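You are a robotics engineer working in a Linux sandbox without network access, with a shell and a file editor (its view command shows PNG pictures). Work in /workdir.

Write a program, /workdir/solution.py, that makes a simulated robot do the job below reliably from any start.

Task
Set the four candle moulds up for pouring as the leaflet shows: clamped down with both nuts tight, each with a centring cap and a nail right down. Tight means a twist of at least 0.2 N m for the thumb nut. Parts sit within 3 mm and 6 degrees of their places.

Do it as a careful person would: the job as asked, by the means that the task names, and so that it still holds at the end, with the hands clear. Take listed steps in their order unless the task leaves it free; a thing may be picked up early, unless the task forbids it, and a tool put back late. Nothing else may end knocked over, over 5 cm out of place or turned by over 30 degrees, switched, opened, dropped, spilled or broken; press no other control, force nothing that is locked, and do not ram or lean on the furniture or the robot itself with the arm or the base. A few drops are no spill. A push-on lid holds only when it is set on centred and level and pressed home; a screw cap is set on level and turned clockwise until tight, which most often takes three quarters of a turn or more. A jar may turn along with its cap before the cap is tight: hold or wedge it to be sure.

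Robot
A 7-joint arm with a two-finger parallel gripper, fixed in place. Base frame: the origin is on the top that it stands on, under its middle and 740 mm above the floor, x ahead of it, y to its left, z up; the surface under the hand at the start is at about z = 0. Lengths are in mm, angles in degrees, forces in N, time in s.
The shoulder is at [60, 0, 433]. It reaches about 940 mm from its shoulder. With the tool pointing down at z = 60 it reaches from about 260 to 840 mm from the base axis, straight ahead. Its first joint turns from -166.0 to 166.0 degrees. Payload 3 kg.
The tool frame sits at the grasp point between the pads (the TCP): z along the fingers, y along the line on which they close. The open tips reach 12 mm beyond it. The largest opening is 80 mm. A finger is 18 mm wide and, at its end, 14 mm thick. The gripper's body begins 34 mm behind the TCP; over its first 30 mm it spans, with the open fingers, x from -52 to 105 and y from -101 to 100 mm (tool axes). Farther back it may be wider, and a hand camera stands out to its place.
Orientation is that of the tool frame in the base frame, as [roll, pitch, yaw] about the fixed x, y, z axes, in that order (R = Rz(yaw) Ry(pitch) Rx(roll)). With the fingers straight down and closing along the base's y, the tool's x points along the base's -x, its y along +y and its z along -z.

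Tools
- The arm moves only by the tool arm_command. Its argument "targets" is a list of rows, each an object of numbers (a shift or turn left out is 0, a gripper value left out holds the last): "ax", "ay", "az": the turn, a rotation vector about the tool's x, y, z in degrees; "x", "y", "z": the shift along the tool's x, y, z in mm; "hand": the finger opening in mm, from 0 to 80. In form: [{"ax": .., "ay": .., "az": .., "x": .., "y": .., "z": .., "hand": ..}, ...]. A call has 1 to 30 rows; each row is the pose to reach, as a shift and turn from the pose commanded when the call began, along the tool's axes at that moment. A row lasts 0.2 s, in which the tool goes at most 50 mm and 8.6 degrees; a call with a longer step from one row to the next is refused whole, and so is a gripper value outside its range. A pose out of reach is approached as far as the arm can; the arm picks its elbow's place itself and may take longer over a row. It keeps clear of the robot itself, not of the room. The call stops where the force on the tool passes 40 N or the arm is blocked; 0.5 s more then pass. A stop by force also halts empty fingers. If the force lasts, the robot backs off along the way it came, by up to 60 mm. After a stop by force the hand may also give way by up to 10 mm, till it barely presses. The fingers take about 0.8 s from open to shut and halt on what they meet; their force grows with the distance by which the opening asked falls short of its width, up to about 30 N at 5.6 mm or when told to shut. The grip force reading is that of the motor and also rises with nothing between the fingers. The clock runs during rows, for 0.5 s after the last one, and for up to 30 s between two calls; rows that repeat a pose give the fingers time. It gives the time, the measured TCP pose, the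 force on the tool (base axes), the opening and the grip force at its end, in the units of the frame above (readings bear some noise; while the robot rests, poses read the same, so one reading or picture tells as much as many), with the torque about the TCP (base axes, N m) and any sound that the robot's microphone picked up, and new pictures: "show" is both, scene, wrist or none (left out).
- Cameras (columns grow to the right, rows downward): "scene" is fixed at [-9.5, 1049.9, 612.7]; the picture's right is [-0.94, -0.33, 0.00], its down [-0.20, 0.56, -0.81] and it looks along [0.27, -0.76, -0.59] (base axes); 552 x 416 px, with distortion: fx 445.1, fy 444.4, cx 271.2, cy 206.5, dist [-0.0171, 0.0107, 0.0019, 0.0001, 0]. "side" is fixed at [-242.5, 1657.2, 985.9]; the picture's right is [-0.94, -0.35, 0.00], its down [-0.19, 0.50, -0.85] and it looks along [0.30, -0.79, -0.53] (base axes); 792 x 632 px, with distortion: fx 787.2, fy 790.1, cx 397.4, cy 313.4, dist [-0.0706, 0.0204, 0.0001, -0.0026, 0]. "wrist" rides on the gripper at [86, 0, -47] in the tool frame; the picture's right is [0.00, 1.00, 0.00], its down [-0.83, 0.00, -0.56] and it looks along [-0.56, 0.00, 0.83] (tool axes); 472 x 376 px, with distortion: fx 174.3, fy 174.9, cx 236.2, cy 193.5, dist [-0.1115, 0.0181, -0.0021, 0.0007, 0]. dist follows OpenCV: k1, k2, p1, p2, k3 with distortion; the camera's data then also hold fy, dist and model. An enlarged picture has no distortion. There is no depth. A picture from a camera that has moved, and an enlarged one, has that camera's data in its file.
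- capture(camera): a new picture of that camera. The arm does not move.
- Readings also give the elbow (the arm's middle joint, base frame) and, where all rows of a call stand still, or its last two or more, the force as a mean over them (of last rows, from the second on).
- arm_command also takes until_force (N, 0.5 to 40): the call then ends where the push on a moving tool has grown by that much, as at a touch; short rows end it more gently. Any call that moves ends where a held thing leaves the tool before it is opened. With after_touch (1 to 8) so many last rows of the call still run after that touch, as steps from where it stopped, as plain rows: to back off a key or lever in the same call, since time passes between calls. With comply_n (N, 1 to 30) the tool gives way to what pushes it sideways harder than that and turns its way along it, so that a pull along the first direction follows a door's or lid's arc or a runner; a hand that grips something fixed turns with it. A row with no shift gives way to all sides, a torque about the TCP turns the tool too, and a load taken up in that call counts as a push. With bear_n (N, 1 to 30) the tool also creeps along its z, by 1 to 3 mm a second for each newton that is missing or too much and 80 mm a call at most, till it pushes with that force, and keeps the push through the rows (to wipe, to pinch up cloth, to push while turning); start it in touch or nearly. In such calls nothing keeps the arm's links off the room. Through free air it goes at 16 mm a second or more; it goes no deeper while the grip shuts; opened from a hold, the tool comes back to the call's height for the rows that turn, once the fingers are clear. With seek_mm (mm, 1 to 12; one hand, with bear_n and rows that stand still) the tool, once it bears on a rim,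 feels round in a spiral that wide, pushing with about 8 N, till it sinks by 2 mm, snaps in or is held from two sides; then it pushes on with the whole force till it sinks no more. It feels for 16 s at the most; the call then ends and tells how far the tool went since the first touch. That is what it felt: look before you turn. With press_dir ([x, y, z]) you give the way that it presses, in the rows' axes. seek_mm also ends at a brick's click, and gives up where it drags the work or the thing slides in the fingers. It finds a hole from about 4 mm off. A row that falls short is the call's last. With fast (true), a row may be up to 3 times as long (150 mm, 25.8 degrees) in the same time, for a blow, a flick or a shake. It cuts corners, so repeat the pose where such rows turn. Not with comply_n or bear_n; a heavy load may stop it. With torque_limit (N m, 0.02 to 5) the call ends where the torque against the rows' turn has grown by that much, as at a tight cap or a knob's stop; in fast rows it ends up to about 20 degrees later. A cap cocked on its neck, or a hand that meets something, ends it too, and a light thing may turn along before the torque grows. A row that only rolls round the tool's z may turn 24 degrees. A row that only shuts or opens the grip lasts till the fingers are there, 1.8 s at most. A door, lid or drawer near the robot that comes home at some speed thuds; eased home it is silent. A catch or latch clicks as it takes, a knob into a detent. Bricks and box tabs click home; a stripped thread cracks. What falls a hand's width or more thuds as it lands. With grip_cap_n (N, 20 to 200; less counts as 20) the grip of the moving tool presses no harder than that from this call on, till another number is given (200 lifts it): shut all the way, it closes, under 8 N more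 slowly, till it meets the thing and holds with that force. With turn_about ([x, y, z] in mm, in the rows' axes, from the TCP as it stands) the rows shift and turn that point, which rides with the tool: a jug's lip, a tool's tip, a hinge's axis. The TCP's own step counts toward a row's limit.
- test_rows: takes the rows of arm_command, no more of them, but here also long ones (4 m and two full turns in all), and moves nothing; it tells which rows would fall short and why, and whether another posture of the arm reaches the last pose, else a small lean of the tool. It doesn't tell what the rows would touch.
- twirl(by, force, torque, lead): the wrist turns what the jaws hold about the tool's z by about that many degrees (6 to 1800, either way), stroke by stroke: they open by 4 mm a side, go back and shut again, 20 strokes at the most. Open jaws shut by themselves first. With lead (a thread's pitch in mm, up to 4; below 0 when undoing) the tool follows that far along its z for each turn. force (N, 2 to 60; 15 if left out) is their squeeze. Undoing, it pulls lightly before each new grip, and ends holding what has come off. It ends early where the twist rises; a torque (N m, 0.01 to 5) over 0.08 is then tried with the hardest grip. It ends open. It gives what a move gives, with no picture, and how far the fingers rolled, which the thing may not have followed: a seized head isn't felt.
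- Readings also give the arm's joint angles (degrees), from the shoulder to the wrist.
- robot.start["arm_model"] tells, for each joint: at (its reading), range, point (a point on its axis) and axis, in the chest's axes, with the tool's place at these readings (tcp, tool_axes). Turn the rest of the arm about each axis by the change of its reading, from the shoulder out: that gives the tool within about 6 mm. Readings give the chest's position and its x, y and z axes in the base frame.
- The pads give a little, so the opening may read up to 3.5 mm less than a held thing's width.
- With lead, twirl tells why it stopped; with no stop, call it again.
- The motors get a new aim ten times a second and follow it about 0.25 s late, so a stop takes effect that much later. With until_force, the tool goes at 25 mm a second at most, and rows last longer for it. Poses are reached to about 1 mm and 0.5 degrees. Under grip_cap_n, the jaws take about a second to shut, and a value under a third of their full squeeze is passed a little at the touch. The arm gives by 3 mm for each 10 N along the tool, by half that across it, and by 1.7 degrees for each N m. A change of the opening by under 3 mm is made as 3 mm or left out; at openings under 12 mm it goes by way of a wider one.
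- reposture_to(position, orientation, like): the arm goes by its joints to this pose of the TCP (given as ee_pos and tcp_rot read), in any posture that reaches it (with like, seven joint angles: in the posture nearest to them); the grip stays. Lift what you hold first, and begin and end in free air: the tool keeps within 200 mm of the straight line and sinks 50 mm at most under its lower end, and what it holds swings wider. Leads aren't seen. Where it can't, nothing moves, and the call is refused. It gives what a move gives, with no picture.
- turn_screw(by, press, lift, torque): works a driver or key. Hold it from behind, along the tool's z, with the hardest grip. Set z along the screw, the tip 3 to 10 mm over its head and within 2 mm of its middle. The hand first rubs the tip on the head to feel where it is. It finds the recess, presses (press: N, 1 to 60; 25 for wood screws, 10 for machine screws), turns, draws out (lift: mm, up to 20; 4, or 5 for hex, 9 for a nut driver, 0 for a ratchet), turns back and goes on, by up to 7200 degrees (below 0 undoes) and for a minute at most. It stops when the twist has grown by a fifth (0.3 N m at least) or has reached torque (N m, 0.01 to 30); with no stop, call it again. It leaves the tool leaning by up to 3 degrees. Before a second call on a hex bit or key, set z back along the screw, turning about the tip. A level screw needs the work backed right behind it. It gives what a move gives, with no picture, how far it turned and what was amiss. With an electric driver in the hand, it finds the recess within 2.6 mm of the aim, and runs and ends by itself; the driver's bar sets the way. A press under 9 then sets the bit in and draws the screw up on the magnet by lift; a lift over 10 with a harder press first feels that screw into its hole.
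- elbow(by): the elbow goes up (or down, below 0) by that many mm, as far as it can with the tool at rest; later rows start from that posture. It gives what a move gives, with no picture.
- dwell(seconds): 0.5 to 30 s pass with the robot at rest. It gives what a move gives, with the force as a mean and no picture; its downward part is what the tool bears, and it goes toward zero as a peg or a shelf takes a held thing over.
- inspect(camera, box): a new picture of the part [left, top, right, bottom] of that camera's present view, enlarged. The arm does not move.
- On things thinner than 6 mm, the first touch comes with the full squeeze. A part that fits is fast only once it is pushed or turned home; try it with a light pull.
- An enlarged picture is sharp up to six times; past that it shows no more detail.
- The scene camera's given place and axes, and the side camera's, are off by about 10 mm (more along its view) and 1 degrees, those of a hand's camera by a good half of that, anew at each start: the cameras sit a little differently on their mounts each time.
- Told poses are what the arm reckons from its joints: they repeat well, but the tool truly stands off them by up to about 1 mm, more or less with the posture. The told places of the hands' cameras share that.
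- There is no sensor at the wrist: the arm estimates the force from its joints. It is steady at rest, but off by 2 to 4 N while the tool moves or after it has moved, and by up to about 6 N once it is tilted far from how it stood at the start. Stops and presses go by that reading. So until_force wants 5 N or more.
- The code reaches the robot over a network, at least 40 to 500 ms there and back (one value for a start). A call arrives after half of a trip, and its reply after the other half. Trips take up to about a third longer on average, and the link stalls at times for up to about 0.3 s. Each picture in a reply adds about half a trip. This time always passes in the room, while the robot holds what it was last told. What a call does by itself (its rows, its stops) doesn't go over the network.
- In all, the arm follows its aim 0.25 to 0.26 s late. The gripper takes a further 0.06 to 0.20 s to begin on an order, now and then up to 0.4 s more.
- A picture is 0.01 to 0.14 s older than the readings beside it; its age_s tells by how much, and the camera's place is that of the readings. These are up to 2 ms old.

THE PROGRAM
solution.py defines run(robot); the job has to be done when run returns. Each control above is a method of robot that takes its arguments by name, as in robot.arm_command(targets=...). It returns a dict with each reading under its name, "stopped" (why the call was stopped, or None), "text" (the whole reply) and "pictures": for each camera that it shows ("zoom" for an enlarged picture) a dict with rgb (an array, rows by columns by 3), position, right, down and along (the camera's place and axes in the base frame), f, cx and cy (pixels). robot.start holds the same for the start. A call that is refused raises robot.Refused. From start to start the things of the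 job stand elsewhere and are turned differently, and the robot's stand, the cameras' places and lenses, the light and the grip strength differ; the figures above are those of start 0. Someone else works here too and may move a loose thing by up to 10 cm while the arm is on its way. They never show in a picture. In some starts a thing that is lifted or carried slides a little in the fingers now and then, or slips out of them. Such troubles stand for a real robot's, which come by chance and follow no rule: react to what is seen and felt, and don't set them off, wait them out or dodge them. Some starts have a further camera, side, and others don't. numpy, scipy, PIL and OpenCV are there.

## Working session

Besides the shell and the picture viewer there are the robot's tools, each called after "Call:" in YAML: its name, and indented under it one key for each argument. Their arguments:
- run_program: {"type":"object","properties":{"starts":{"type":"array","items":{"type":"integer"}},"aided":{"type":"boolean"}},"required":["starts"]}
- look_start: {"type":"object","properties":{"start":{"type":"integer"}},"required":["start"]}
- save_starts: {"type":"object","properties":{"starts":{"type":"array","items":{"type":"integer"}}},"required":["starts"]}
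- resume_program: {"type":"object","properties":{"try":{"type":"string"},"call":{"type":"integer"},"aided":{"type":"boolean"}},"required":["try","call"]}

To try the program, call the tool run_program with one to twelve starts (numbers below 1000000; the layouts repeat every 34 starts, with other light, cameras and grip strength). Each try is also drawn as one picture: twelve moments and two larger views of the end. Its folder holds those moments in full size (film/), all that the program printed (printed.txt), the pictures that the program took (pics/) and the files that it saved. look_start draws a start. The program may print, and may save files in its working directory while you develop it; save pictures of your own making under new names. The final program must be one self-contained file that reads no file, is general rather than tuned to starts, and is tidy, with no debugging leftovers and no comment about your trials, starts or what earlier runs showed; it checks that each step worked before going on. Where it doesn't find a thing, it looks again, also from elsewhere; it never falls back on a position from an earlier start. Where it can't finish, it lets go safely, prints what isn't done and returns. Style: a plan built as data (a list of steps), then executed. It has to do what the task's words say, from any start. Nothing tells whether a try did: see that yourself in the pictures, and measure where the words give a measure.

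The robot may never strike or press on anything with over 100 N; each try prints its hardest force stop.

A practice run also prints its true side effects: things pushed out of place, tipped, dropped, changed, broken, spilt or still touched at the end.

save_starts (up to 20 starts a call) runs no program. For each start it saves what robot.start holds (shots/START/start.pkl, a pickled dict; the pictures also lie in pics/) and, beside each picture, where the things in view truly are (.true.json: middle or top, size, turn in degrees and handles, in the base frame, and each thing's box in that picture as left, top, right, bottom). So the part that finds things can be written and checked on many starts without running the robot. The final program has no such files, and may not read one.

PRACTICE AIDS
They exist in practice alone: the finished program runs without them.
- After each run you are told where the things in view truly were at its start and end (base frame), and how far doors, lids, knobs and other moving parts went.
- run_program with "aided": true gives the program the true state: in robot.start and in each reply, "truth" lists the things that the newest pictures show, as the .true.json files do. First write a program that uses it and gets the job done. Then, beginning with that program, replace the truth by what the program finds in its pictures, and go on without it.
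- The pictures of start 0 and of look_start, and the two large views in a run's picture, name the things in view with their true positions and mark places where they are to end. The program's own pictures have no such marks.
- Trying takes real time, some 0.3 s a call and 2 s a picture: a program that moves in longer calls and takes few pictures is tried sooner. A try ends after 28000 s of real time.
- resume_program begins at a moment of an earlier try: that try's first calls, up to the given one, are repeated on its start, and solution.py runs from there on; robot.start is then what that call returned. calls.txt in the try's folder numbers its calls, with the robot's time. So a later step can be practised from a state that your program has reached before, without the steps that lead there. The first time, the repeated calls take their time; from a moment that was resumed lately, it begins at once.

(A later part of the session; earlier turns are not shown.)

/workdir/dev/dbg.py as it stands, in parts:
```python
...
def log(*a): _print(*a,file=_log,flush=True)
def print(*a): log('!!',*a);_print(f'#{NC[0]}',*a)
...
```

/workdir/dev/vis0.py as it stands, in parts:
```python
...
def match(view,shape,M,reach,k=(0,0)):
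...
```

```bash
cd /workdir && cat src/s8_job.py
```

```text
# ----------------------------------------------------------------------------------------- the job

HOVER = 45  # How high over a part the hand stands to look at it closely.
NUDGES = [(0, 0), (0, 0), (0.7, 0), (-0.7, 0), (0, 0.7), (0, -0.7)]  # Tried when a part catches.
CLAMP_TOP, PITCH, TWIST = 68, 1.25, 0.4


class Seat(NamedTuple):
    """Where a part belongs, in the cooling plate's frame."""

    name: str
    kind: Kind
    T: np.ndarray


def descent(T, load=None):
    """Poses on the way straight down to T."""
    height = aloft(T, load)[2, 3] - T[2, 3]
    return [raised(T, by) for by in (max(height, HOVER), 20, 0)]


def landings(goals, load):
    """The options for lowering a load onto one of the (cost, pose) goals."""
    tools = [(cost, goal @ inv(load.T), goal) for cost, goal in goals]
    return [(cost + lean_cost(T), descent(T, load), goal) for cost, T, goal in tools
            if lean_of(T) < 85]


class Fitter:
    """The steps of the job. Each may be run again after a setback."""

    def __init__(self, robot):
        self.arm = Arm(robot)
        self.bench, self.failed_grasps = Bench(self.arm), []

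    def survey(self):
        self.bench.survey()

    def seat_goals(self, seat):
        yaws = (0, 180) if seat.kind.keyed else range(0, 360, 15)
        return [(drop / 10, self.bench.plate.T @ seat.T @ at(z=drop, yaw=yaw))
                for drop in seat.kind.drops for yaw in yaws]

    def free_goals(self, kind, tilt, without=None):
        """Poses in which a part can be laid down at this tilt, clear of the others."""
        bodies, room = self.bench.bodies(without), kind.shape.radius
        spots = footings(bodies, self.bench.plate.middle, 360, 30)
        spots = spots[spots[:, 2] < 15]
        rim = Prism(0, 1, room + 10).skin(8) * [1, 1, 0]
        kit = Delaunay(around(self.bench.boards, 0)[:, :2])
        spots = np.reshape([spot for spot in spots if kit.find_simplex((spot + rim)[:, :2]).min() >= 0
                            and clearance(bodies, spot + rim - UP).max() < 0
                            and clearance(bodies, spot + 1.5 * rim + 12 * UP).min() > 0
                            and clearance(bodies, spot + rim + 2 * UP).min() > 0], (-1, 3))
        ease = -abs(norm((spots - SHOULDER)[:, :2], axis=1) - 400)
        return [(0, at(*spots[k], yaw) @ kind.shape.resting(pitched(tilt)))
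                for k in peaks(ease, spots, 90, 4) for yaw in range(0, 360, 30)]

    def goal_sets(self, seat, part):
        """The seat, and then the places where a part may be put down to be taken anew."""
        yield self.seat_goals(seat)
        if seat.kind is not NAILS:
            yield self.free_goals(seat.kind, 0, part)
        if tilt_of(part.T) > 100:
            yield self.free_goals(seat.kind, 90, part) + self.free_goals(seat.kind, -90, part)

    def best_grasp(self, part, goals, coming=()):
        """The best grasp that can bring a part to one of the goals, and the posture to begin it in."""
        bodies = [*self.bench.bodies(part), *coming]
        space, bound, best = Space(bodies + self.bench.fences, self.arm.jams), np.inf, None
        for grasp in grasps(part, bodies):
            repeats = sum(norm(motion_of(inv(T) @ grasp.T)) < 25 for T in self.failed_grasps)
            option = grasp.cost + 2 * repeats, descent(grasp.T), None
            cost, first, _ = space.cheapest([option], grasp.opening, self.arm.joints, bound)
            if first is not None:
                options = landings(goals, part.moved(at(y=grasp.aside) @ inv(grasp.T)))
                cost, last, _ = space.cheapest([(cost + c, *rest) for c, *rest in options],
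                                               grasp.width + SPARE, first, bound)
                if last is not None:
                    bound, best = cost - 0.05, (grasp._replace(cost=cost), first)
        return best

    def pick(self, seat):
        """Takes up a part for this seat."""
        bench, kind = self.bench, seat.kind
        in_the_way = bench.riders(bench.plate)
        for part in sorted(bench.stock(kind), key=lambda part: (
                part not in in_the_way, tilt_of(part.T) > 5, -norm(part.middle - SHOULDER))):
            for goals in self.goal_sets(seat, part):
                if plan := self.best_grasp(part, goals):
                    return self.take(part, *plan)
        raise Setback(f"no {kind.name} was found that the hand can take")

    def take(self, part, grasp, joints):
        arm, bench, kind = self.arm, self.bench, part.kind
        bench.travel(joints)
        arm.set_opening(grasp.opening)
        T = bench.sight(part) @ grasp.T
        self.failed_grasps.append(T)
        self.lower(T)
        arm.set_opening(0)
        part.T = T @ at(y=grasp.aside) @ inv(T) @ part.T
        if abs(arm.opening - grasp.width) > min(3, grasp.width / 2):
            arm.set_opening(grasp.opening)
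            raise Setback(f"the fingers didn't close on the {kind.name}")
        self.failed_grasps.pop()
        bench.loose.remove(part)
        arm.load, arm.load_width = Part(kind, inv(T) @ part.T), grasp.width
        arm.rise()

    def make_room(self, seats):
        """Moves aside the caps that the hand couldn't get at once these seats are filled."""
        coming = [Part(seat.kind, self.bench.plate.T @ seat.T) for seat in seats]
        if self.arm.load:
            self.put_down()
        for cap in self.bench.stock(CAPS):
            if min(body.distance(cap.skin).min() for body in coming) < 100:
                goals = self.free_goals(CAPS, 0, cap)
                if not self.best_grasp(cap, goals, coming) and (plan := self.best_grasp(cap, goals)):
                    self.take(cap, *plan)
                    self.put_down()

    def carry(self, goals):
        """Brings the held part over the easiest of these goals and gives that one, if there is any."""
        arm = self.arm
        options = landings(goals, arm.load)
        _, joints, goal = self.bench.space().cheapest(options, arm.load_width + SPARE, arm.joints)
        if goal is not None:
            self.bench.travel(joints)
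        return goal

    def sight_load(self, view):
        """Measures how the part sits in the fingers."""
        arm, part = self.arm, self.arm.load.moved(self.arm.T)
        view.screens = view.screens[:1]
        axis, closing = part.T[:3, 2], arm.T[:3, 1]
        across = unit(np.cross(closing, axis))
        pads = pose(np.c_[across, np.cross(axis, across), axis], apply(arm.T, PAD_MIDDLE * UP))
        turn = 1.5 * arm.load.kind.keyed
        for spans in ([3, 0, 3, 0, 2, 0], [9, 0, 12, 0, 50, 2 * turn]):
            change, share = locate([view], [part], pads, spans, [2, 1, 2, 1, 2, turn])
            if share > SURE:
                break
        if share > POSSIBLE:
            arm.load.T = inv(arm.T) @ change @ part.T
        view.screens = arm.screens()
        if norm(motion_of(inv(part.T) @ arm.T @ arm.load.T)) > 10:
            raise Setback(f"the {arm.load.kind.name} has shifted in the fingers")

    def let_go(self, place):
        """Opens the fingers, and looks how the part has come to rest at this place."""
        arm, bench = self.arm, self.bench
        part, arm.load = Part(arm.load.kind, place), None
        arm.set_opening(arm.load_width + SPARE - 3)
        arm.lift(HOVER)
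        change, share = locate([arm.look(around([part], 12))], [part], at(*part.middle),
                               [3, 3, 6, 0, 0, 0], [2, 2, 3, 2, 2, 3], bench.bodies())
        if share < LIKELY:
            raise Setback(f"the {part.kind.name} isn't seen where it was let go")
        part.T = change @ part.T
        bench.loose.append(part)

    def put_down(self):
        """Sets the held part on a free spot, upright if it can be."""
        arm, kind = self.arm, self.arm.load.kind
        for tilt in (89, -89) if kind is NAILS else (0, 90, -90):
            goal = self.carry(self.free_goals(kind, tilt))
            if goal is not None:
                self.sight_load(arm.look(around([arm.load.moved(arm.T)], 12)))
                self.lower(raised(goal @ inv(arm.load.T), 15))
                arm.feel(raised(arm.aim, -20), 6, step=2.5)
                self.let_go(goal)
                return
        raise Setback(f"there is no place to put the {kind.name} down")

    def lower(self, T):
        """Goes down to T through what should be free air."""
        if self.arm.feel(T, 9):
            self.bench.review()
            raise Setback("the hand met something on its way down")

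    def insert(self, seat, goal):
        """Lines the held part up over its seat and lowers it by touch."""
        arm, kind = self.arm, seat.kind
        depth = seat.T[2, 3] + kind.entry - goal[2, 3]
        for _ in range(3):
            mouth = square(goal[:2, 3], 25, 25, [goal[2, 3] + depth - 10])
            view = arm.look(np.vstack([around([arm.load.moved(arm.T)], 12), mouth]))
            self.sight_load(view)
            goal = self.bench.sight_assembly(view, goal) @ goal
            tool = goal @ inv(arm.load.T)
            if norm(motion_of(inv(arm.T) @ raised(tool, depth + 18))) < 4:
                break
            self.lower(raised(tool, depth + 18))
        for nudge in NUDGES:
            self.lower(at(*nudge, depth + 5) @ tool)
            bottom = at(*nudge, 0 if kind is NAILS else -3) @ tool
            arm.feel(bottom, 7, step=2.5)
            for _ in range(3):
                if 1.5 < arm.T[2, 3] - tool[2, 3] < depth - 2:
                    arm.feel(bottom, 15, step=2.5)
            short = arm.T[2, 3] - tool[2, 3]
            if short < 2.5:
                return goal
            arm.lift(depth + 5 - short)
        raise Setback(f"the {kind.name} stopped {short:.0f} mm above its seat")

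    def is_seated(self, part, seat):
        miss = inv(self.bench.plate.T @ seat.T) @ part.T
        x, y, z = apply(miss, part.shape.middle) - part.shape.middle
        turn = abs(wrapped(yaw_of(miss), 180)) * part.kind.keyed
        across, along = part.kind.leeway
        return np.hypot(x, y) < across and abs(z) < along and max(tilt_of(miss), turn) < 5

    def fit(self, seat):
        """Puts a part on its seat, after setting it down for a better grip if need be."""
        arm, bench, kind = self.arm, self.bench, seat.kind
        for _ in range(5):
            if not arm.load:
                if bench.missing(kind):
                    bench.search(kind, bench.plate.T @ seat.T)
                for part in bench.stock(kind):
                    if self.is_seated(part, seat):
                        bench.loose.remove(part)
                        bench.fitted[seat.name] = Part(kind, bench.plate.T @ seat.T)
                        return
                self.pick(seat)
            goal = self.carry(self.seat_goals(seat))
            if goal is None:
                self.put_down()
            else:
                self.let_go(flattened(self.insert(seat, goal), seat.T[2, 3]))
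        raise Setback(f"the {kind.name} won't sit in its place")

    def hover_over(self, seat, height, opening, rolls=((),)):
        """Brings the upright hand over a fitted part; gives the pose with its pads at that height."""
        arm, bench, part = self.arm, self.bench, self.bench.fitted[seat.name]
        poses = [part.T @ grip_pose(height, yaw) for yaw in range(0, 360, 15)]
        options = [(rank, [*descent(T), *(T @ at(yaw=roll) for roll in way)], T)
                   for T in poses for rank, way in enumerate(rolls)]
        _, joints, T = bench.space(part).cheapest(options, opening, arm.joints)
        bench.travel(joints)
        arm.set_opening(opening)
        T = bench.sight_assembly(arm.look(around([part], 35)), part.T) @ T
        self.lower(raised(T, 25))
        return T

    def over_nut(self, seat):
        """Brings the hand over a nut; gives the pose to grip it and its gap to the clamp plate."""
        T = self.hover_over(seat, 14, 38, rolls=((-70, 70), (-40, 40), (-20, 20), ()))
        nut = self.bench.fitted[seat.name]
        change, share = locate([self.arm.look(around([nut], 8))], [nut], nut.T, [1.5, 1.5, 9, 0, 0, 0],
                               [0.5, 0.5, 5, 0, 0, 0], self.bench.bodies(nut))
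        if share < LIKELY:
            raise Setback("the nut isn't seen on its stud")
        nut.T = raised(nut.T, change[2, 3])
        return change @ T, nut.T[2, 3] - CLAMP_TOP

    def turn_nut(self, grip, by, force):
        """Turns a nut clockwise; tells whether the twist rose to TWIST."""
        self.lower(grip)
        reply = self.arm.call("twirl", by=float(by), force=force, torque=TWIST, lead=PITCH)
        return "torque asked" in (reply["stopped"] or "")

    def run_down(self, seat):
        """Turns a nut till it nearly touches; pulled tight alone it would tip the clamp plate."""
        for _ in range(8):
            grip, gap = self.over_nut(seat)
            if gap < 1.2:
                return
            self.turn_nut(grip, min(360 * (gap - 0.6) / PITCH, 700), 15)
        raise Setback(f"the nut is still {gap:.1f} mm over the clamp plate")

    def tighten(self, seat):
        """Turns a nut till the twist is felt, or till the hardest grip has slipped round it."""
        felt = any(self.turn_nut(self.over_nut(seat)[0], 400, 30) for _ in range(2))
        if self.over_nut(seat)[1] > 1:
            raise Setback("the nut is stuck" if felt else "the nut doesn't come down")

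    def press(self, seat):
        """Pushes a nail home with the shut fingertips, and feels that its head is low enough."""
        T = self.hover_over(seat, 109, 0)
        self.arm.feel(raised(T, -8), 12, step=2.5)
        proud = self.arm.T[2, 3] - T[2, 3]
        self.arm.lift(HOVER)
        if abs(proud) > 2:
            raise Setback(f"the nail's head is {proud:.0f} mm off its height")

    def check(self, seats):
        """Looks at these seats from two sides, and fills again any that has lost its part."""
        bench, views = self.bench, []
        for seat in seats:
            if seat.name not in bench.fitted:
                self.fit(seat)
        for side in (-70, 70):
            bench.stand_over(bench.plate.middle, 260, side)
            views.append(self.arm.look(around(bench.assembly, 10)))
        bench.sight_assembly(views[-1], bench.plate.T)
        for seat in seats:
            part = bench.fitted[seat.name]
            if ratings(views, [part], ORIGIN[None], 1, bench.bodies(part))[0] < LIKELY:
                del bench.fitted[seat.name]
                raise Setback(f"{seat.name} isn't seen in its place")

    def give_up(self):
        """Puts down whatever is held and takes the hand away."""
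        if self.arm.load:
            with suppress(Setback):
                self.put_down()
        if self.arm.load:
            self.arm.feel(raised(self.arm.T, -self.arm.T[2, 3]), 6)
            self.let_go(self.arm.T @ self.arm.load.T)
        self.arm.rise()


def seats(kind, places, z):
    return [Seat(f"{kind.name} {k + 1}", kind, at(*place, z)) for k, place in enumerate(places)]


def build_plan(plate):
    """The job as a list of (what it is called, step, arguments), the nearest recess first."""
    recesses = sorted(RECESSES, key=lambda place: norm(apply(plate.T, (*place, 0)) - SHOULDER))
    moulds, caps, nails = (seats(kind, recesses, z) for kind, z in
                           ((MOULDS, 10), (CAPS, 71.2), (NAILS, 14)))
    clamp, nuts = Seat(CLAMPS.name, CLAMPS, at(z=62)), seats(NUTS, STUDS, 75.4)
    return [*((f"fit {seat.name}", Fitter.fit, (seat,)) for seat in moulds),
            ("check the moulds", Fitter.check, (moulds,)),
            ("make room round the plate", Fitter.make_room, ([clamp, *nuts],)),
            *((f"fit {seat.name}", Fitter.fit, (seat,)) for seat in [clamp, *nuts]),
            *((f"run {seat.name} down", Fitter.run_down, (seat,)) for seat in nuts[::-1]),
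            *((f"tighten {seat.name}", Fitter.tighten, (seat,)) for seat in nuts * 2),
            *((f"fit {seat.name}", Fitter.fit, (seat,)) for seat in caps + nails),
            *((f"press {seat.name} home", Fitter.press, (seat,)) for seat in nails),
            ("check the set-up", Fitter.check, (caps + nails,))]


def attempt(fitter, name, step, arguments, tries=8):
    """Runs a step till it works; tells whether it did."""
    for _ in range(tries):
        try:
            step(fitter, *arguments)
            return True
        except Setback as setback:
            print(f"{name}: {setback}")
    return False


def run(robot):
    fitter = Fitter(robot)
    if not attempt(fitter, "find the parts", Fitter.survey, ()):
        print("Not done: the kit wasn't found, so nothing is set up")
        return
    plan = build_plan(fitter.bench.plate)
    for done, entry in enumerate(plan):
        if not attempt(fitter, *entry):
            attempt(fitter, "let go", Fitter.give_up, (), tries=2)
            print("Not done: " + ", ".join(name for name, _, _ in plan[done:]))
            return
    print("The moulds are ready for pouring.")
```

```bash
cd /workdir && cat dev/dbg.py dev/lg.sh dev/mock.py dev/off.py dev/ed.py dev/build.py; ls runs runs/018* | head -60; ls start0/pics
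```

```text
import time, pickle, sys, traceback
np.set_printoptions(precision=2,suppress=True,linewidth=200)
NC=[0]
_log=open('log.txt','w');_print=print
def log(*a): _print(*a,file=_log,flush=True)
def print(*a): log('!!',*a);_print(f'#{NC[0]}',*a)
def show(T): return np.r_[T[:3,3],Rotation.from_matrix(T[:3,:3]).as_euler('xyz',degrees=True)].round(1)
class Proxy:
    def __init__(s,r):s.r=r;s.start=r.start;s.Refused=r.Refused
    def __getattr__(s,control):
        def f(**a):
            NC[0]+=1
            try:r=getattr(s.r,control)(**a)
            except s.Refused as e:
                log(f'#{NC[0]} REFUSED',control,e,np.array(a.get('like',0)));raise
            if 'ee_pos' in r:
                extra=[l for l in r['text'].split('\n') if not l.startswith('stopped') and l.split(':')[0] not in ('time_s','ee_pos','tcp_rot','ft_force','torque','width','grasp_force','joint angles','elbow',"joints allow a turn about the tool's z of",'chest position','chest axes','mean force','stopped','stops so far')]
                o={k:(np.round(v,2).tolist()) for k,v in a.items() if k not in('targets','position','orientation','like')}
                if 'targets' in a:o['to']=[round(v) for v in a['targets'][-1].values()]
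                if 'like' in a:o['dq']=int(abs(np.array(r['joint angles'])-a['like']).max())
                log(f'#{NC[0]}',control[:5],o,'t',r['time_s'],r['ee_pos'],'F',r['ft_force'],'w',r['width'],r['grasp_force'],np.round(r['joint angles']).astype(int).tolist(),r['torque'] if control=='twirl' or 'torque_limit' in a else '',(r['stopped'] or '').split(';')[0].replace('the force on the tool changed by as much as was asked','touch'),extra or '')
            return r
        return f
def draw(view,group,others=(),name=None,S=2):
    im=cv2.resize(view.rgb[:,:,::-1],None,fx=S,fy=S,interpolation=cv2.INTER_CUBIC)
    for u in view.project(view.edges_of(group,others)[0])[0]: cv2.circle(im,tuple(int(v) for v in ((u+.5)*S-.5)*8),10,(0,255,0),-1,cv2.LINE_AA,3)
    if name: cv2.imwrite(f'd{NC[0]:04d}_{name}.jpg',im,[1,70])
    return im
_locate=locate
def locate(views,group,frame,spans,play,others=(),*a,**k):
    ch,s=_locate(views,group,frame,spans,play,others,*a,**k);who=sys._getframe(1).f_code.co_name
    if who not in('sightings','candidates'):
        log('  ',who,'#%d'%NC[0],'%.2f'%s,motion_of(inv(frame)@ch@frame).round(1),show(ch@group[0].T))
        if s<.62:draw(views[0],[b.moved(ch) for b in group],others,who)
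    return ch,s
_sightings=sightings
def sightings(views,group,rests,*a,**k):
    t=time.process_time();f=_sightings(views,group,rests,*a,**k);n=[n for n,v in globals().items() if v is group[0].shape][0]
    if n in('PLATE','RACK','BOARD','LEAFLET'):log('   sightings',n,'%.0fs'%(time.process_time()-t),*['%.2f %s %d;'%(s,T[:2,3].round().astype(int),yaw_of(T)) for s,T in f[:3]])
    return f
_cand=Bench.candidates
def cand(self,kind,views,spots,step,tilts,*a):
    t=time.process_time();f=_cand(self,kind,views,spots,step,tilts,*a)
    log('   cand',kind.name,'#%d'%NC[0],len(views),len(tilts),'%.0fs'%(time.process_time()-t),*['%.2f %s %d;'%(s,p.middle.round().astype(int),tilt_of(p.T)) for s,p in f[:5]])
    if len(views)==3 and f:cv2.imwrite(f'd{NC[0]:04d}_exam.jpg',np.hstack([cv2.resize(draw(v,[f[0][1]],self.bodies()),(520,420)) for v in views]),[1,70])
    return f
Bench.candidates=cand
_ratings=ratings
def ratings(*a,**k):
    r=_ratings(*a,**k)
    if sys._getframe(1).f_code.co_name=='check':log('   check',a[1][0].kind.name,r)
    return r
_calibrate=calibrate
def calibrate(c,p,v,o):
    _calibrate(c,p,v,o);log('   cal',motion_of(c.error),show(p.T),np.array([support([x],[p],o) for x,_ in v]))
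_best=Fitter.best_grasp
def best(self,part,goals,*a):
    t=time.process_time();r=_best(self,part,goals,*a)
    log('   grasp',part.kind.name,part.middle.round(),'tilt %d'%tilt_of(part.T),len(goals),'%.0fs'%(time.process_time()-t),r and ('lean %d'%lean_of(r[0].T),show(inv(part.T)@r[0].T).tolist(),r[0].width,float(r[0].aside),'%.1f'%r[0].cost));return r
Fitter.best_grasp=best
_attempt=attempt
SHAPES={id(v):n for n,v in list(globals().items()) if isinstance(v,Shape)}
STATES=[]
def snapshot(f,name):
    b=f.bench;p=lambda x:x and (SHAPES.get(id(x.shape)) or (x.shape.step,[vars(q) for q in x.shape.prisms]),x.T)
    STATES.append(dict(name=name,call=NC[0],error=f.arm.camera.error,joints=f.arm.joints,plate=p(b.plate),fitted={k:p(v) for k,v in b.fitted.items()},load=p(f.arm.load),width=f.arm.load_width,**{k:[p(x) for x in getattr(b,k)] for k in('boards','fences','loose')}))
    pickle.dump(STATES,open('states.pkl','wb'))
def attempt(f,name,*a,**k):
    log('==',name,'#%d'%NC[0]);snapshot(f,name);return _attempt(f,name,*a,**k)
_run=run
def run(robot):
    try:_run(Proxy(robot))
    except Exception:print(traceback.format_exc()[-900:])
#!/bin/bash
awk -v a=$2 -v b=$3 '/^#[0-9]+/{n=substr($1,2)+0} n>=a&&n<=b' /workdir/runs/$1/log.txt | sed -e "s/'//g" -e 's/, /,/g' -e 's/until_force/uf/' -e 's/  */ /g' -e 's/ t [0-9.]* / /; s/arm_c //; s/: /:/g; s/stopped in //' | cut -c1-${4:-190}
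from off import *
import lib,traceback
KN={'single mould':MOULDS,'centring cap':CAPS,'long nail':NAILS,'clamp plate':CLAMPS,'thumb nut':NUTS}
class R:
    class Refused(Exception):pass
    def __init__(s,k):
        s.start=pickle.load(open(f'shots/{k}/start.pkl','rb'));s.q=np.array(s.start['joint angles'],float);s.w=80;s.swings=0;s.notes=[];s.step="survey";s.deg=0
    def rep(s,**k):
        T=frames_of(s.q)[0,7];return {'ee_pos':T[:3,3],'tcp_rot':show(T)[3:],'joint angles':s.q,'width':s.w,'stopped':None,**k}
    def reposture_to(s,like,**k): s.deg+=abs(s.q-like).max();s.q=np.array(like);s.swings+=1;s.notes+=[f"<{s.step[-7:]}:{s.q[4]:.0f}>"]*int(abs(s.q[4])>80);return s.rep()
    def arm_command(s,targets,**k):
        r=targets[-1];T=frames_of(s.q)[0,7];s.q=follow(s.q,T,T@motion([r[a] for a in('x','y','z','ax','ay','az')]))[0]
        if 'hand' in r: s.w=r['hand'] or s.next
        return s.rep()
    def twirl(s,**k):return s.rep(stopped='torque asked')
def make(k):
    r=R(k);f=Fitter(r);b=f.bench;t=json.load(open(f'shots/{k}/pics/000_scene.true.json'))['things']
    N=[x for x in t if x['name']=='long nail'];c=np.mean([n['centre'] for n in N],0);rack=at(c[0],c[1],0,N[0]['yaw'])@at(y=46)
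    Cs=[x for x in t if x['name']=='centring cap'];y=np.median([x['yaw'] for x in Cs])
    mid=np.median([apply(at(*x['centre'][:2],0,y),o) for x,o in zip(Cs,[(82,100,0),(0,100,0),(-82,100,0),(-82,5,0)])],0)
    b.boards=[Body(RACK,rack),Body(BOARD,at(*mid,y))];b.fence_off([])
    for x in t:
        if x['name']=='cooling plate':b.plate=Body(PLATE,at(*x['centre'][:2],0,x['yaw']))
        elif x['tilt']>5:b.loose.append(Part(KN[x['name']],at(*x['centre'][:2],0,yaw_of(rack)-90+(k%5-2)*5)@NUT.resting(pitched(x['tilt']))))
        else:b.loose.append(Part(KN[x['name']],at(*x['centre'][:2],x['foot_top_z'][0],x['yaw'])))
    keep=b.boards,b.fences,b.loose;b.boards,b.fences,b.loose=[],[],[]
    f.arm.lift(max(330-f.arm.T[2,3],1));n=[len(list(b.circle()))]
    b.boards,b.fences=keep[:2]
    n.append(len(list(b.tour(b.plate.T[:3,3],215,(120,0,-120)))))
    for board, sides in zip(b.boards, ((-70, 70), (70, -70))):n.append(len(list(b.tour(board.T[:3, 3], 330, sides))))
    b.loose=keep[2];r.notes+=[] if n==[3,3,2,2] else [f'SURVEY{n}']
    f.arm.look=lambda *a,**k:None;b.sight=lambda *a,**k:I;b.sight_assembly=lambda *a,**k:I;f.sight_load=lambda *a:None;f.check=lambda *a:0;lib.locate=lambda *a,**k:(I,1)
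    on=f.over_nut
    def over(seat):n=b.fitted[seat.name];n.T=flattened(n.T,68);return on(seat)
    f.over_nut=over
    return r,f
if __name__=='__main__':
  for k in map(int,sys.argv[1:]):
    r,f=make(k);o=[];t0=time.time();bg=f.best_grasp
    def best(part,goals,*a):
        p=bg(part,goals,*a);r.next=p and p[0].width;o.append(part.kind.name[:2]+('%d'%round(lean_of(p[0].T)) if p else 'X')+('w' if p and p[0].width>50 else '')+('s%d'%abs(p[0].aside) if p and p[0].aside else '')+('?' if a else '')+('(%.0f)'%p[0].cost if p and p[0].cost>4 else ''));return p
    f.best_grasp=best
    for name,step,a in build_plan(f.bench.plate):
        if step is Fitter.check:continue
        r.step=name
        try:step(f,*a)
        except Setback as e:
            if 'off its height' in str(e):continue
            o.append(f'FAIL {name}: {e}');break
        except Exception:o.append(traceback.format_exc()[-500:]);break
    print(k,' '.join(x for x in o if x[2:]!='0'),'|',''.join(r.notes),r.swings,int(r.deg),'%.0fs'%(time.time()-t0),flush=True)
import sys,pickle,json,time,glob;sys.path.insert(0,'/workdir/dev')
from lib import *
from sheet import sheet
np.set_printoptions(precision=2,suppress=True,linewidth=200)
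I=np.eye(4)
def show(T): return np.r_[T[:3,3],Rotation.from_matrix(T[:3,:3]).as_euler('xyz',degrees=True)]
def draw(view,group,others=(),S=2):
    im=cv2.resize(view.rgb[:,:,::-1],None,fx=S,fy=S,interpolation=cv2.INTER_CUBIC)
    if group:
        for u in view.project(view.edges_of(group,others)[0])[0]: cv2.circle(im,tuple(int(v) for v in ((u+.5)*S-.5)*8),8,(0,255,0),-1,cv2.LINE_AA,3)
    return im
class C: error=np.eye(4)
def unpack(d,cam,opening=80):
    M=d['matrix'];T=d['told']
    return View(dict(rgb=d['rgb'],f=M[0,0],fy=M[1,1],cx=M[0,2]+.5,cy=M[1,2]+.5,position=T[:3,3],right=T[:3,0],down=T[:3,1],along=T[:3,2]),cam,[Body(Shape(30,*gripper(opening)),d['hand'])])
def load(f):
    d=pickle.load(open(f,'rb'));cam=C();cam.error=d['error']
    for k,v in d.items():
        if isinstance(v,list):d[k]=[unpack(x,cam) for x in v]
        elif isinstance(v,dict):d[k]=unpack(v,C() if k=='scene' else cam)
    return d
class Rob:
    class Refused(Exception):pass
    def __init__(s,k):s.start=pickle.load(open(f'/workdir/shots/{k%34}/start.pkl','rb'))
def pic(f,arm,opening=80):
    d=json.load(open(f[:-4]+'.json'));d['rgb']=cv2.imread(f)[:,:,::-1]
    return View(d,arm.camera,[Body(Shape(30,*gripper(opening)),told_pose(d)@inv(arm.mount))])
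def sub(f,a,b,n=1):
    f='/workdir/'+f;s=open(f).read();assert s.count(a)>=1,(f,a);open(f,'w').write(s.replace(a,b) if n==0 else s.replace(a,b,n))
def between(f,a,b,new):
    f='/workdir/'+f;s=open(f).read();i=s.index(a);j=s.index(b,i+1) if b else len(s);open(f,'w').write(s[:i]+new+s[j:])
import glob,sys
def text(extra=(),files=None):
    return '\n\n'.join(open(f).read() for f in (files or sorted(glob.glob('/workdir/src/s*.py')))+list(extra))
if __name__=='__main__':
    open('/workdir/dev/lib.py','w').write(text())
    open('/workdir/solution.py','w').write(text(sys.argv[1:]))
runs:
003_start0
004_start0
005_start0
006_start0
007_start0
008_start0
009_start0
010_start20
010_start21
010_start27
010_start6
011_start0
011_start1
012_start0
012_start1
013_start0
014_start0
014_start1
015_start0
015_start1
016_start11
016_start12
016_start17
016_start2
016_start3
016_start6
017_start11
018_start36
018_start37
018_start45
018_start46
018_start51
018_start55

runs/018_start36:
calls.txt
d0048_exam.jpg
d0075_sight.jpg
d0299_sight_assembly.jpg
d0353_sight_assembly.jpg
d0408_sight_assembly.jpg
film.png
log.txt
printed.txt
solution.py
states.pkl

runs/018_start37:
calls.txt
d0044_sight.jpg
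d0248_sight_assembly.jpg
d0256_sight_assembly.jpg
d0327_sight_load.jpg
film.png
log.txt
printed.txt
solution.py
states.pkl

000_scene.json
000_scene.png
000_side.json
000_side.png
000_wrist.json
000_wrist.png
```

View /workdir/start0/pics/000_side.png

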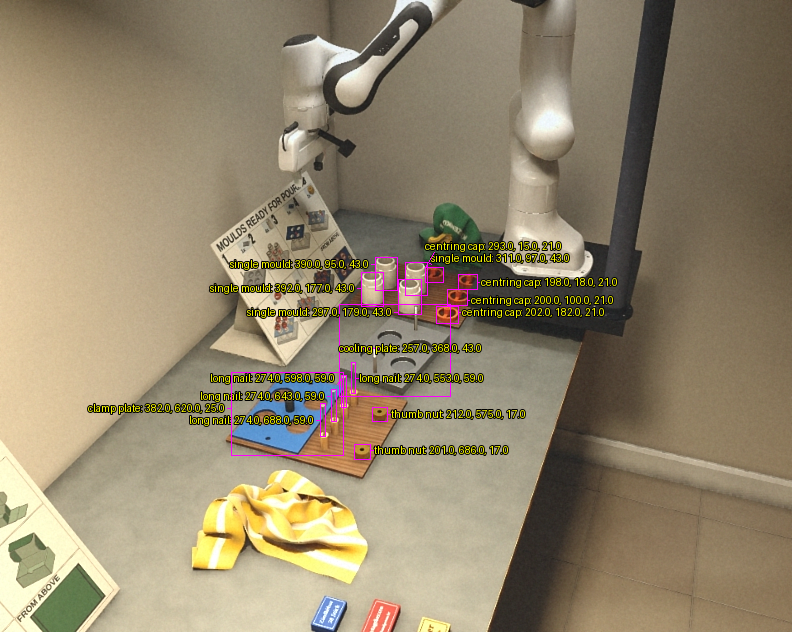

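```bash
cd /workdir && grep -n '^!!\|^==' runs/018_start45/log.txt | head -40; dev/lg.sh 018_start45 45 125 170
```

```text
1:== find the parts #0
33:== fit mould 1 #45
41:!! fit mould 1: the mould has left the fingers
70:!! fit mould 1: the hand met something on its way down
85:!! fit mould 1: the hand met something on its way down
100:!! fit mould 1: the hand met something on its way down
115:!! fit mould 1: the hand met something on its way down
130:!! fit mould 1: the hand met something on its way down
132:!! fit mould 1: the mould has left the fingers
190:!! fit mould 1: the mould stopped 11 mm above its seat
191:== let go #251
197:!! Not done: fit mould 1, fit mould 2, fit mould 3, fit mould 4, check the moulds, make room round the plate, fit clamp plate, fit nut 1, fit nut 2, run nut 2 down, run nut 1 down, tighten nut 1, tighten nut 2, tighten nut 1, tighten nut 2, fit cap 1, fit cap 2, fit cap 3, fit cap 4, fit nail 1, fit nail 2, fit nail 3, fit nail 4, press nail 1 home, press nail 2 home, press nail 3 home, press nail 4 home, check the set-up
#46 repos {dq:1} [401.1,-21.6,142.8] F [0.6,-2.5,0.1] w 80.1 0.1 [6,20,-4,143,-16,51,-10] 
#47 {to:[0,0,0,0,0,0,64]} [401.0,-22.0,142.9] F [0.6,-2.6,0.2] w 64.0 0.0 [6,20,-4,143,-16,51,-10] 
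 sight #48 0.90 [ 0.2 -0.1 -0.1 -0.1 0. 0. ] [399.5 -23. 9.2 0. -0.1 -4.1]
#49 {uf:9,to:[-51,0,73,0,0,0]} [401.0,-22.3,53.5] F [1.2,-2.7,1.3] w 64.0 0.1 [6,35,-5,138,-17,41,-8] 
#50 {to:[0,0,0,0,0,0,0]} [400.9,-22.3,53.3] F [1.3,-2.6,1.4] w 51.8 44.0 [6,35,-5,138,-17,41,-8] 
#51 {to:[68,0,-97,0,0,0]} [400.7,-21.6,160.6] F [1.5,-1.9,-0.5] w 0.0 0.0 [6,16,-4,144,-15,54,-11] row 6:the held thing left the tool 
!! fit mould 1:the mould has left the fingers
#52 {to:[0,0,0,0,0,0,80]} [400.7,-21.6,160.5] F [1.3,-2.1,-0.3] w 79.8 0.0 [6,17,-4,144,-15,54,-11] 
#53 repos {dq:1} [412.2,-62.1,260.8] F [-1.2,0.7,-2.5] w 79.8 0.0 [-18,-10,4,158,21,42,43] 
#58 repos {dq:1} [417.6,16.2,260.2] F [-0.3,-2.3,1.8] w 79.8 0.1 [10,-10,-3,158,-21,42,-43] 
 cand mould #62 8 1 5s 0.73 [398 -25 44] 0; 0.24 [320 139 58] 0; 0.20 [246 -6 46] 1; 0.16 [227 121 44] 1; 0.00 [305 -16 43] 0;
 grasp mould [398. -25. 44.] tilt 0 24 12s (lean 35,[1.5,0.9,44.5,-180.0,-35.0,-150.0],51.5,0.0,5.8)
#63 repos {dq:0} [399.4,-24.4,142.9] F [0.8,-1.2,1.5] w 79.8 0.0 [11,19,-8,144,-15,50,-13] 
#64 {to:[0,0,0,0,0,0,64]} [399.7,-24.7,143.0] F [0.7,-0.9,1.4] w 64.8 0.0 [11,19,-8,144,-15,50,-13] 
 sight #65 0.87 [-0.1 -0.5 -0.4 -0.2 -0.2 0. ] [398.1 -25.9 9.6 0. -0.1 -2. ]
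#66 {uf:9,to:[-51,-1,73,0,0,0]} [399.8,-24.9,54.4] F [0.1,-2.0,2.5] w 64.8 0.1 [10,35,-8,138,-15,40,-11] 
#67 {to:[0,0,0,0,0,0,0]} [399.8,-25.0,54.2] F [0.1,-2.2,1.4] w 51.8 44.9 [10,35,-8,139,-16,40,-10] 
#68 {to:[68,0,-97,0,0,0]} [399.2,-24.9,172.7] F [1.3,-1.4,-2.2] w 51.8 44.2 [10,14,-8,145,-15,54,-13] 
#69 repos {dq:3} [226.8,123.1,172.5] F [3.9,-3.4,1.3] w 51.8 44.1 [-11,1,49,166,-6,48,-1] 
 sight_load #70 0.79 [ 0.1 -0.2 -0.4 0.1 0. 0. ] [225.8 121.8 127.6 0. -0.1 15. ]
 sight_assembly #70 0.82 [0. 0. 0.5 0. 0. 0. ] [262.5 158.8 0.5 0. 0. 90.2]
#71 {uf:9,to:[-51,0,72,0,0,0]} [226.5,122.5,84.0] F [0.6,-1.5,3.2] w 51.8 0.0 [-3,28,30,159,-40,38,23] 
 sight_load #72 0.24 [-0.4 -0.1 -4.9 -0.5 -1.5 -0. ] [226.5 121.4 34.2 0.2 -1.7 15. ]
 sight_load #72 0.36 [ -1. -0.5 -15. -0.9 -3.6 -0. ] [227.6 121.5 24.2 1. -3.7 14.9]
 sight_assembly #72 0.67 [ 0.4 -0.7 0.3 0. 0. 0.1] [263. 158.3 0.3 0. 0. 90.3]
#73 {uf:9,to:[-7,-1,10,0,0,0]} [226.7,122.5,84.0] F [1.1,-0.6,1.1] w 44.1 41.9 [-3,28,30,159,-40,38,23] row 2:touch 
#74 {to:[51,0,-73,0,0,0]} [226.6,123.0,173.5] F [1.5,-1.6,-0.6] w 44.1 42.7 [-14,1,52,166,-6,48,-1] 
#75 REFUSED reposture_to it found no way there; nothing moved [ 96.89 -28.95 -48.56 157.21 -32.25 61.81 -187. ]
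#76 repos {dq:0} [294.9,166.7,258.0] F [1.2,-0.9,0.2] w 44.1 41.7 [41,-14,3,162,-19,55,-94] 
#77 repos {dq:1} [281.7,236.1,303.4] F [2.2,-1.4,-0.9] w 44.1 42.2 [95,-28,-47,157,-31,61,-188] 
#81 repos {dq:0} [291.2,179.6,329.3] F [0.0,-0.2,0.5] w 44.1 42.3 [31,-29,7,161,4,63,-4] 
#85 repos {dq:1} [385.7,159.9,303.2] F [-0.2,0.1,0.1] w 44.1 41.4 [26,-14,-4,154,12,52,-142] 
 sightings PLATE 2s 0.81 [263 159] 90; 0.32 [263 85] 90; 0.30 [262 233] 90;
 sightings RACK 3s 0.74 [321 420] -89; 0.35 [321 466] -89; 0.32 [321 376] -89;
 sightings BOARD 4s 0.73 [304 -98] 86; 0.45 [ 299 -180] 86; 0.35 [310 -16] 86;
!! fit mould 1:the hand met something on its way down
#89 repos {dq:11} [226.6,122.3,172.6] F [2.2,-2.2,-0.8] w 44.1 41.2 [-6,1,45,166,-6,48,-1] 
 sight_load #90 0.24 [ 0.6 0.2 2.5 1.6 -2. 0. ] [226.1 123.4 130.2 2.4 -0.9 15.1]
 sight_load #90 0.41 [ -0.5 0.5 -14.1 1.2 -5.5 0. ] [227.1 124.4 113.8 3.8 -4.1 15. ]
 sight_assembly #90 0.85 [0. 0.5 0.4 0. 0. 0. ] [262.5 159.2 0.4 0. 0. 90.2]
#91 {uf:9,to:[-51,1,72,0,0,0]} [227.4,124.0,94.1] F [3.4,-1.4,0.1] w 44.1 41.8 [1,24,28,160,-33,38,19] row 18:touch 
#92 {to:[45,0,-65,0,0,0]} [226.9,123.4,173.4] F [1.1,-2.5,-2.0] w 44.1 41.8 [-7,1,45,166,-6,48,-2] 
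#93 REFUSED reposture_to it found no way there; nothing moved [ 97.13 -28.96 -48.52 157.23 -32.24 61.81 -187. ]
#94 repos {dq:0} [292.2,169.1,258.1] F [1.0,-1.2,0.4] w 44.1 41.3 [44,-14,-1,162,-19,55,-94] 
#95 repos {dq:1} [280.7,237.5,303.1] F [0.8,-2.1,-0.3] w 44.1 40.9 [95,-28,-47,157,-31,61,-188] 
#99 repos {dq:0} [290.4,180.8,330.2] F [-0.6,-0.3,-1.1] w 44.1 41.4 [32,-28,6,161,3,63,-3] 
#103 repos {dq:0} [386.1,161.2,303.5] F [-1.3,-0.7,-0.3] w 44.1 41.5 [26,-14,-4,154,12,52,-142] 
 sightings PLATE 3s 0.80 [262 159] 90; 0.33 [263 85] 90; 0.31 [262 233] 90;
 sightings RACK 3s 0.75 [321 421] -89; 0.36 [320 467] -90; 0.32 [321 376] -89;
 sightings BOARD 5s 0.72 [304 -98] 86; 0.44 [ 299 -180] 86; 0.34 [310 -16] 86;
!! fit mould 1:the hand met something on its way down
#107 repos {dq:8} [226.8,123.2,172.7] F [3.3,-1.2,-0.8] w 44.1 41.3 [-9,1,47,166,-6,48,-1] 
 sight_load #108 0.23 [ 1.2 0.1 0.3 0.3 3.7 -0. ] [224.5 121. 128.2 -1.7 3.3 15. ]
 sight_load #108 0.25 [ 9.1 0.2 -12.4 0.4 -45. 0.1] [253. 149.8 127.9 26.8 -37.6 5.9]
 sight_assembly #108 0.85 [ 0.1 0.2 0.5 0. 0. -0.1] [262.6 159. 0.5 0. 0. 90.1]
#109 {uf:9,to:[-51,0,72,0,0,0]} [227.6,123.4,94.6] F [2.1,-0.2,0.5] w 44.1 41.8 [-6,26,33,160,-38,40,22] row 18:touch 
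#110 {to:[45,0,-64,0,0,0]} [226.6,123.2,173.6] F [2.0,-2.9,-0.2] w 44.1 42.0 [-16,1,54,166,-6,48,-1] 
#111 REFUSED reposture_to it found no way there; nothing moved [ 97.06 -28.96 -48.5 157.24 -32.23 61.81 -187. ]
#112 repos {dq:1} [294.9,166.6,258.3] F [0.8,-1.3,-3.0] w 44.1 41.4 [40,-14,4,162,-19,55,-94] 
#113 repos {dq:2} [281.1,236.8,303.7] F [1.8,-2.6,0.9] w 44.1 41.3 [95,-28,-46,157,-31,61,-188] 
#117 repos {dq:0} [290.3,180.8,329.9] F [1.2,-0.4,-0.1] w 44.1 41.8 [32,-29,7,161,3,63,-3] 
#121 repos {dq:1} [385.6,161.0,303.2] F [-0.1,-0.7,-1.2] w 44.1 41.6 [27,-14,-5,154,12,52,-142] 
 sightings PLATE 2s 0.80 [263 159] 90; 0.32 [263 85] 90; 0.31 [262 233] 90;
 sightings RACK 3s 0.74 [321 420] -89; 0.34 [321 467] -89; 0.31 [321 376] -89;
 sightings BOARD 4s 0.71 [305 -98] 86; 0.42 [ 299 -180] 86; 0.33 [310 -16] 86;
!! fit mould 1:the hand met something on its way down
#125 repos {dq:9} [226.9,123.0,172.7] F [1.4,-2.8,2.2] w 44.1 41.3 [-8,1,46,166,-6,48,-1] 
 sight_load #126 0.22 [ 0.7 -0.2 2.5 1.4 -1.3 0. ] [226.4 123.4 130.3 1.8 -0.2 15.3]
 sight_load #126 0.27 [ 8. 0.4 -12.3 0.1 -40.6 0. ] [250.5 147.1 125.6 23. -34.1 8.1]
 sight_assembly #126 0.83 [-0.2 0.1 0.7 0. 0. -0.2] [262.6 158.8 0.7 0. 0. 90. ]
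```

```bash
cd /workdir && cat dev/stats.py; python3 - <<'E'
import glob,re,collections,numpy as np
S=collections.defaultdict(list)
for f in glob.glob('runs/01[5-8]*/log.txt'):
    step=''
    for l in open(f):
        if l.startswith('=='): step=re.sub(r'\d|#','',l[3:]).strip()
        m=re.match(r'\s+(sight_load|sight|sight_assembly|let_go|over_nut) #\d+ ([\d.]+)',l)
        if m and '45' not in f: S[m[1],step].append(float(m[2]))
        m=re.match(r'\s+check (\S+) \[([\d.]+)',l)
        if m: S['check',m[1]].append(float(m[2]))
for k in sorted(S): print(k,len(S[k]),np.sort(S[k])[:7],np.median(S[k]))
E
grep -n '^!!' runs/018_start46/log.txt runs/018_start51/log.txt runs/018_start36/log.txt runs/018_start37/log.txt| cut -c10-; grep -n 'force on the tool pass\|40 N\|blocked' runs/018_start{46,51}/log.txt | cut -c1-330
```

```text
import sys,re,glob,collections,numpy as np
D=collections.defaultdict(list)
for pat in sys.argv[1:]:
  for f in glob.glob(f'/workdir/runs/{pat}*/log.txt'):
    step=''
    for l in open(f):
        if l.startswith('=='):step=' '.join(l.split()[1:3])
        m=re.match(r'   (\w+) #\d+ ([\d.]+) ',l)
        if m:D[m[1],step].append(float(m[2]))
last=None
for (a,b),v in sorted(D.items()):
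    print(('\n'+a+': ' if a!=last else '')+b,*['%d'%(100*x) for x in np.percentile(v,[0,10,50])],end='; ');last=a
('check', 'cap') 40 [0.78 0.8  0.8  0.82 0.82 0.82 0.82] 0.855
('check', 'mould') 36 [0.72 0.72 0.75 0.76 0.76 0.77 0.77] 0.86
('check', 'nail') 40 [0.37 0.41 0.42 0.5  0.5  0.52 0.59] 0.68
('let_go', 'fit cap') 30 [0.75 0.77 0.8  0.8  0.81 0.81 0.84] 0.87
('let_go', 'fit clamp plate') 9 [0.73 0.75 0.75 0.75 0.75 0.76 0.8 ] 0.75
('let_go', 'fit mould') 38 [0.76 0.79 0.79 0.82 0.82 0.82 0.82] 0.85
('let_go', 'fit nail') 27 [0.77 0.77 0.77 0.77 0.77 0.78 0.8 ] 0.82
('let_go', 'fit nut') 17 [0.75 0.76 0.79 0.83 0.83 0.83 0.84] 0.86
('let_go', 'let go') 2 [0.18 0.28] 0.23
('let_go', 'make room round the plate') 2 [0.84 0.87] 0.855
('over_nut', 'run nut  down') 50 [0.69 0.72 0.72 0.74 0.74 0.75 0.75] 0.84
('over_nut', 'tighten nut') 55 [0.67 0.67 0.68 0.68 0.68 0.69 0.69] 0.8
('sight', 'fit cap') 31 [0.77 0.78 0.78 0.79 0.8  0.81 0.81] 0.84
('sight', 'fit clamp plate') 9 [0.86 0.87 0.91 0.91 0.91 0.92 0.92] 0.91
('sight', 'fit mould') 45 [0.01 0.05 0.06 0.74 0.75 0.75 0.78] 0.85
('sight', 'fit nail') 29 [0.66 0.77 0.78 0.8  0.8  0.81 0.81] 0.83
('sight', 'fit nut') 20 [0.03 0.71 0.74 0.76 0.8  0.81 0.81] 0.84
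('sight', 'make room round the plate') 2 [0.83 0.87] 0.85
('sight_assembly', 'check the moulds') 9 [0.75 0.76 0.76 0.78 0.78 0.78 0.79] 0.78
('sight_assembly', 'check the set-up') 10 [0.73 0.73 0.73 0.74 0.75 0.78 0.78] 0.765
('sight_assembly', 'fit cap') 60 [0.59 0.62 0.62 0.64 0.64 0.65 0.66] 0.76
('sight_assembly', 'fit clamp plate') 18 [0.63 0.64 0.65 0.67 0.67 0.68 0.7 ] 0.715
('sight_assembly', 'fit mould') 80 [0.69 0.7  0.7  0.71 0.72 0.73 0.75] 0.83
('sight_assembly', 'fit nail') 55 [0.69 0.69 0.72 0.72 0.73 0.73 0.73] 0.77
('sight_assembly', 'fit nut') 34 [0.65 0.66 0.67 0.71 0.72 0.72 0.72] 0.78
('sight_assembly', 'press nail  home') 24 [0.57 0.57 0.58 0.64 0.66 0.67 0.67] 0.695
('sight_assembly', 'run nut  down') 56 [0.49 0.52 0.57 0.58 0.59 0.59 0.59] 0.685
('sight_assembly', 'tighten nut') 63 [0.59 0.63 0.64 0.66 0.66 0.68 0.69] 0.78
('sight_load', 'fit cap') 63 [0.52 0.53 0.55 0.55 0.55 0.62 0.62] 0.71
('sight_load', 'fit clamp plate') 18 [0.73 0.74 0.75 0.77 0.77 0.77 0.77] 0.8
('sight_load', 'fit mould') 80 [0.68 0.72 0.74 0.76 0.77 0.78 0.78] 0.83
('sight_load', 'fit nail') 55 [0.64 0.66 0.67 0.68 0.7  0.7  0.71] 0.75
('sight_load', 'fit nut') 34 [0.67 0.68 0.69 0.7  0.7  0.71 0.71] 0.79
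('sight_load', 'make room round the plate') 2 [0.72 0.88] 0.8
start46/log.txt:173:!! fit nut 1: the fingers didn't close on the nut
start46/log.txt:186:!! fit nut 1: the nut isn't where it was
start46/log.txt:246:!! fit nut 2: the nut has left the fingers
start46/log.txt:259:!! fit nut 2: no nut was found that the hand can take
start46/log.txt:262:!! fit nut 2: no nut was found that the hand can take
start46/log.txt:265:!! fit nut 2: no nut was found that the hand can take
start46/log.txt:268:!! fit nut 2: no nut was found that the hand can take
start46/log.txt:271:!! fit nut 2: no nut was found that the hand can take
start46/log.txt:274:!! fit nut 2: no nut was found that the hand can take
start46/log.txt:277:!! fit nut 2: no nut was found that the hand can take
start46/log.txt:279:!! Not done: fit nut 2, run nut 2 down, run nut 1 down, tighten nut 1, tighten nut 2, tighten nut 1, tighten nut 2, fit cap 1, fit cap 2, fit cap 3, fit cap 4, fit nail 1, fit nail 2, fit nail 3, fit nail 4, press nail 1 home, press nail 2 home, press nail 3 home, press nail 4 home, check the set-up
start51/log.txt:216:!! run nut 2 down: the cooling plate isn't where it was
start51/log.txt:558:!! check the set-up: nail 4 isn't seen in its place
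start51/log.txt:573:!! check the set-up: nail 4 isn't seen in its place
start51/log.txt:588:!! check the set-up: nail 4 isn't seen in its place
start51/log.txt:608:!! check the set-up: nail 4 isn't seen in its place
start51/log.txt:623:!! The moulds are ready for pouring.
start36/log.txt:65:!! fit mould 2: the fingers didn't close on the mould
start36/log.txt:77:!! fit mould 2: the mould isn't where it was
start36/log.txt:130:!! fit mould 2: the mould stopped 9 mm above its seat
start36/log.txt:596:!! The moulds are ready for pouring.
start37/log.txt:41:!! fit mould 1: the mould isn't where it was
start37/log.txt:515:!! The moulds are ready for pouring.
runs/018_start46/log.txt:45:#54 arm_c {'until_force': 15, 'to': [-2, 0, 9, 0, 0, 0]} t 107.0 [207.5, 214.8, 77.3] F [1.9, 0.4, 1.0] w 44.5 26.1 [33, 25, 11, 161, -49, 13, 30]  stopped in row 4: the force on the tool passed its limit at 40 N (the readings are from after the stop) 
runs/018_start51/log.txt:88:#89 arm_c {'until_force': 7, 'to': [-5, 0, 18, 0, 0, 0]} t 221.4 [220.3, 212.4, 85.2] F [0.2, -2.0, -0.3] w 44.2 25.5 [68, 22, -7, 162, 42, 13, -18]  stopped in row 5: the force on the tool passed its limit at 40 N (the readings are from after the stop) 
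```

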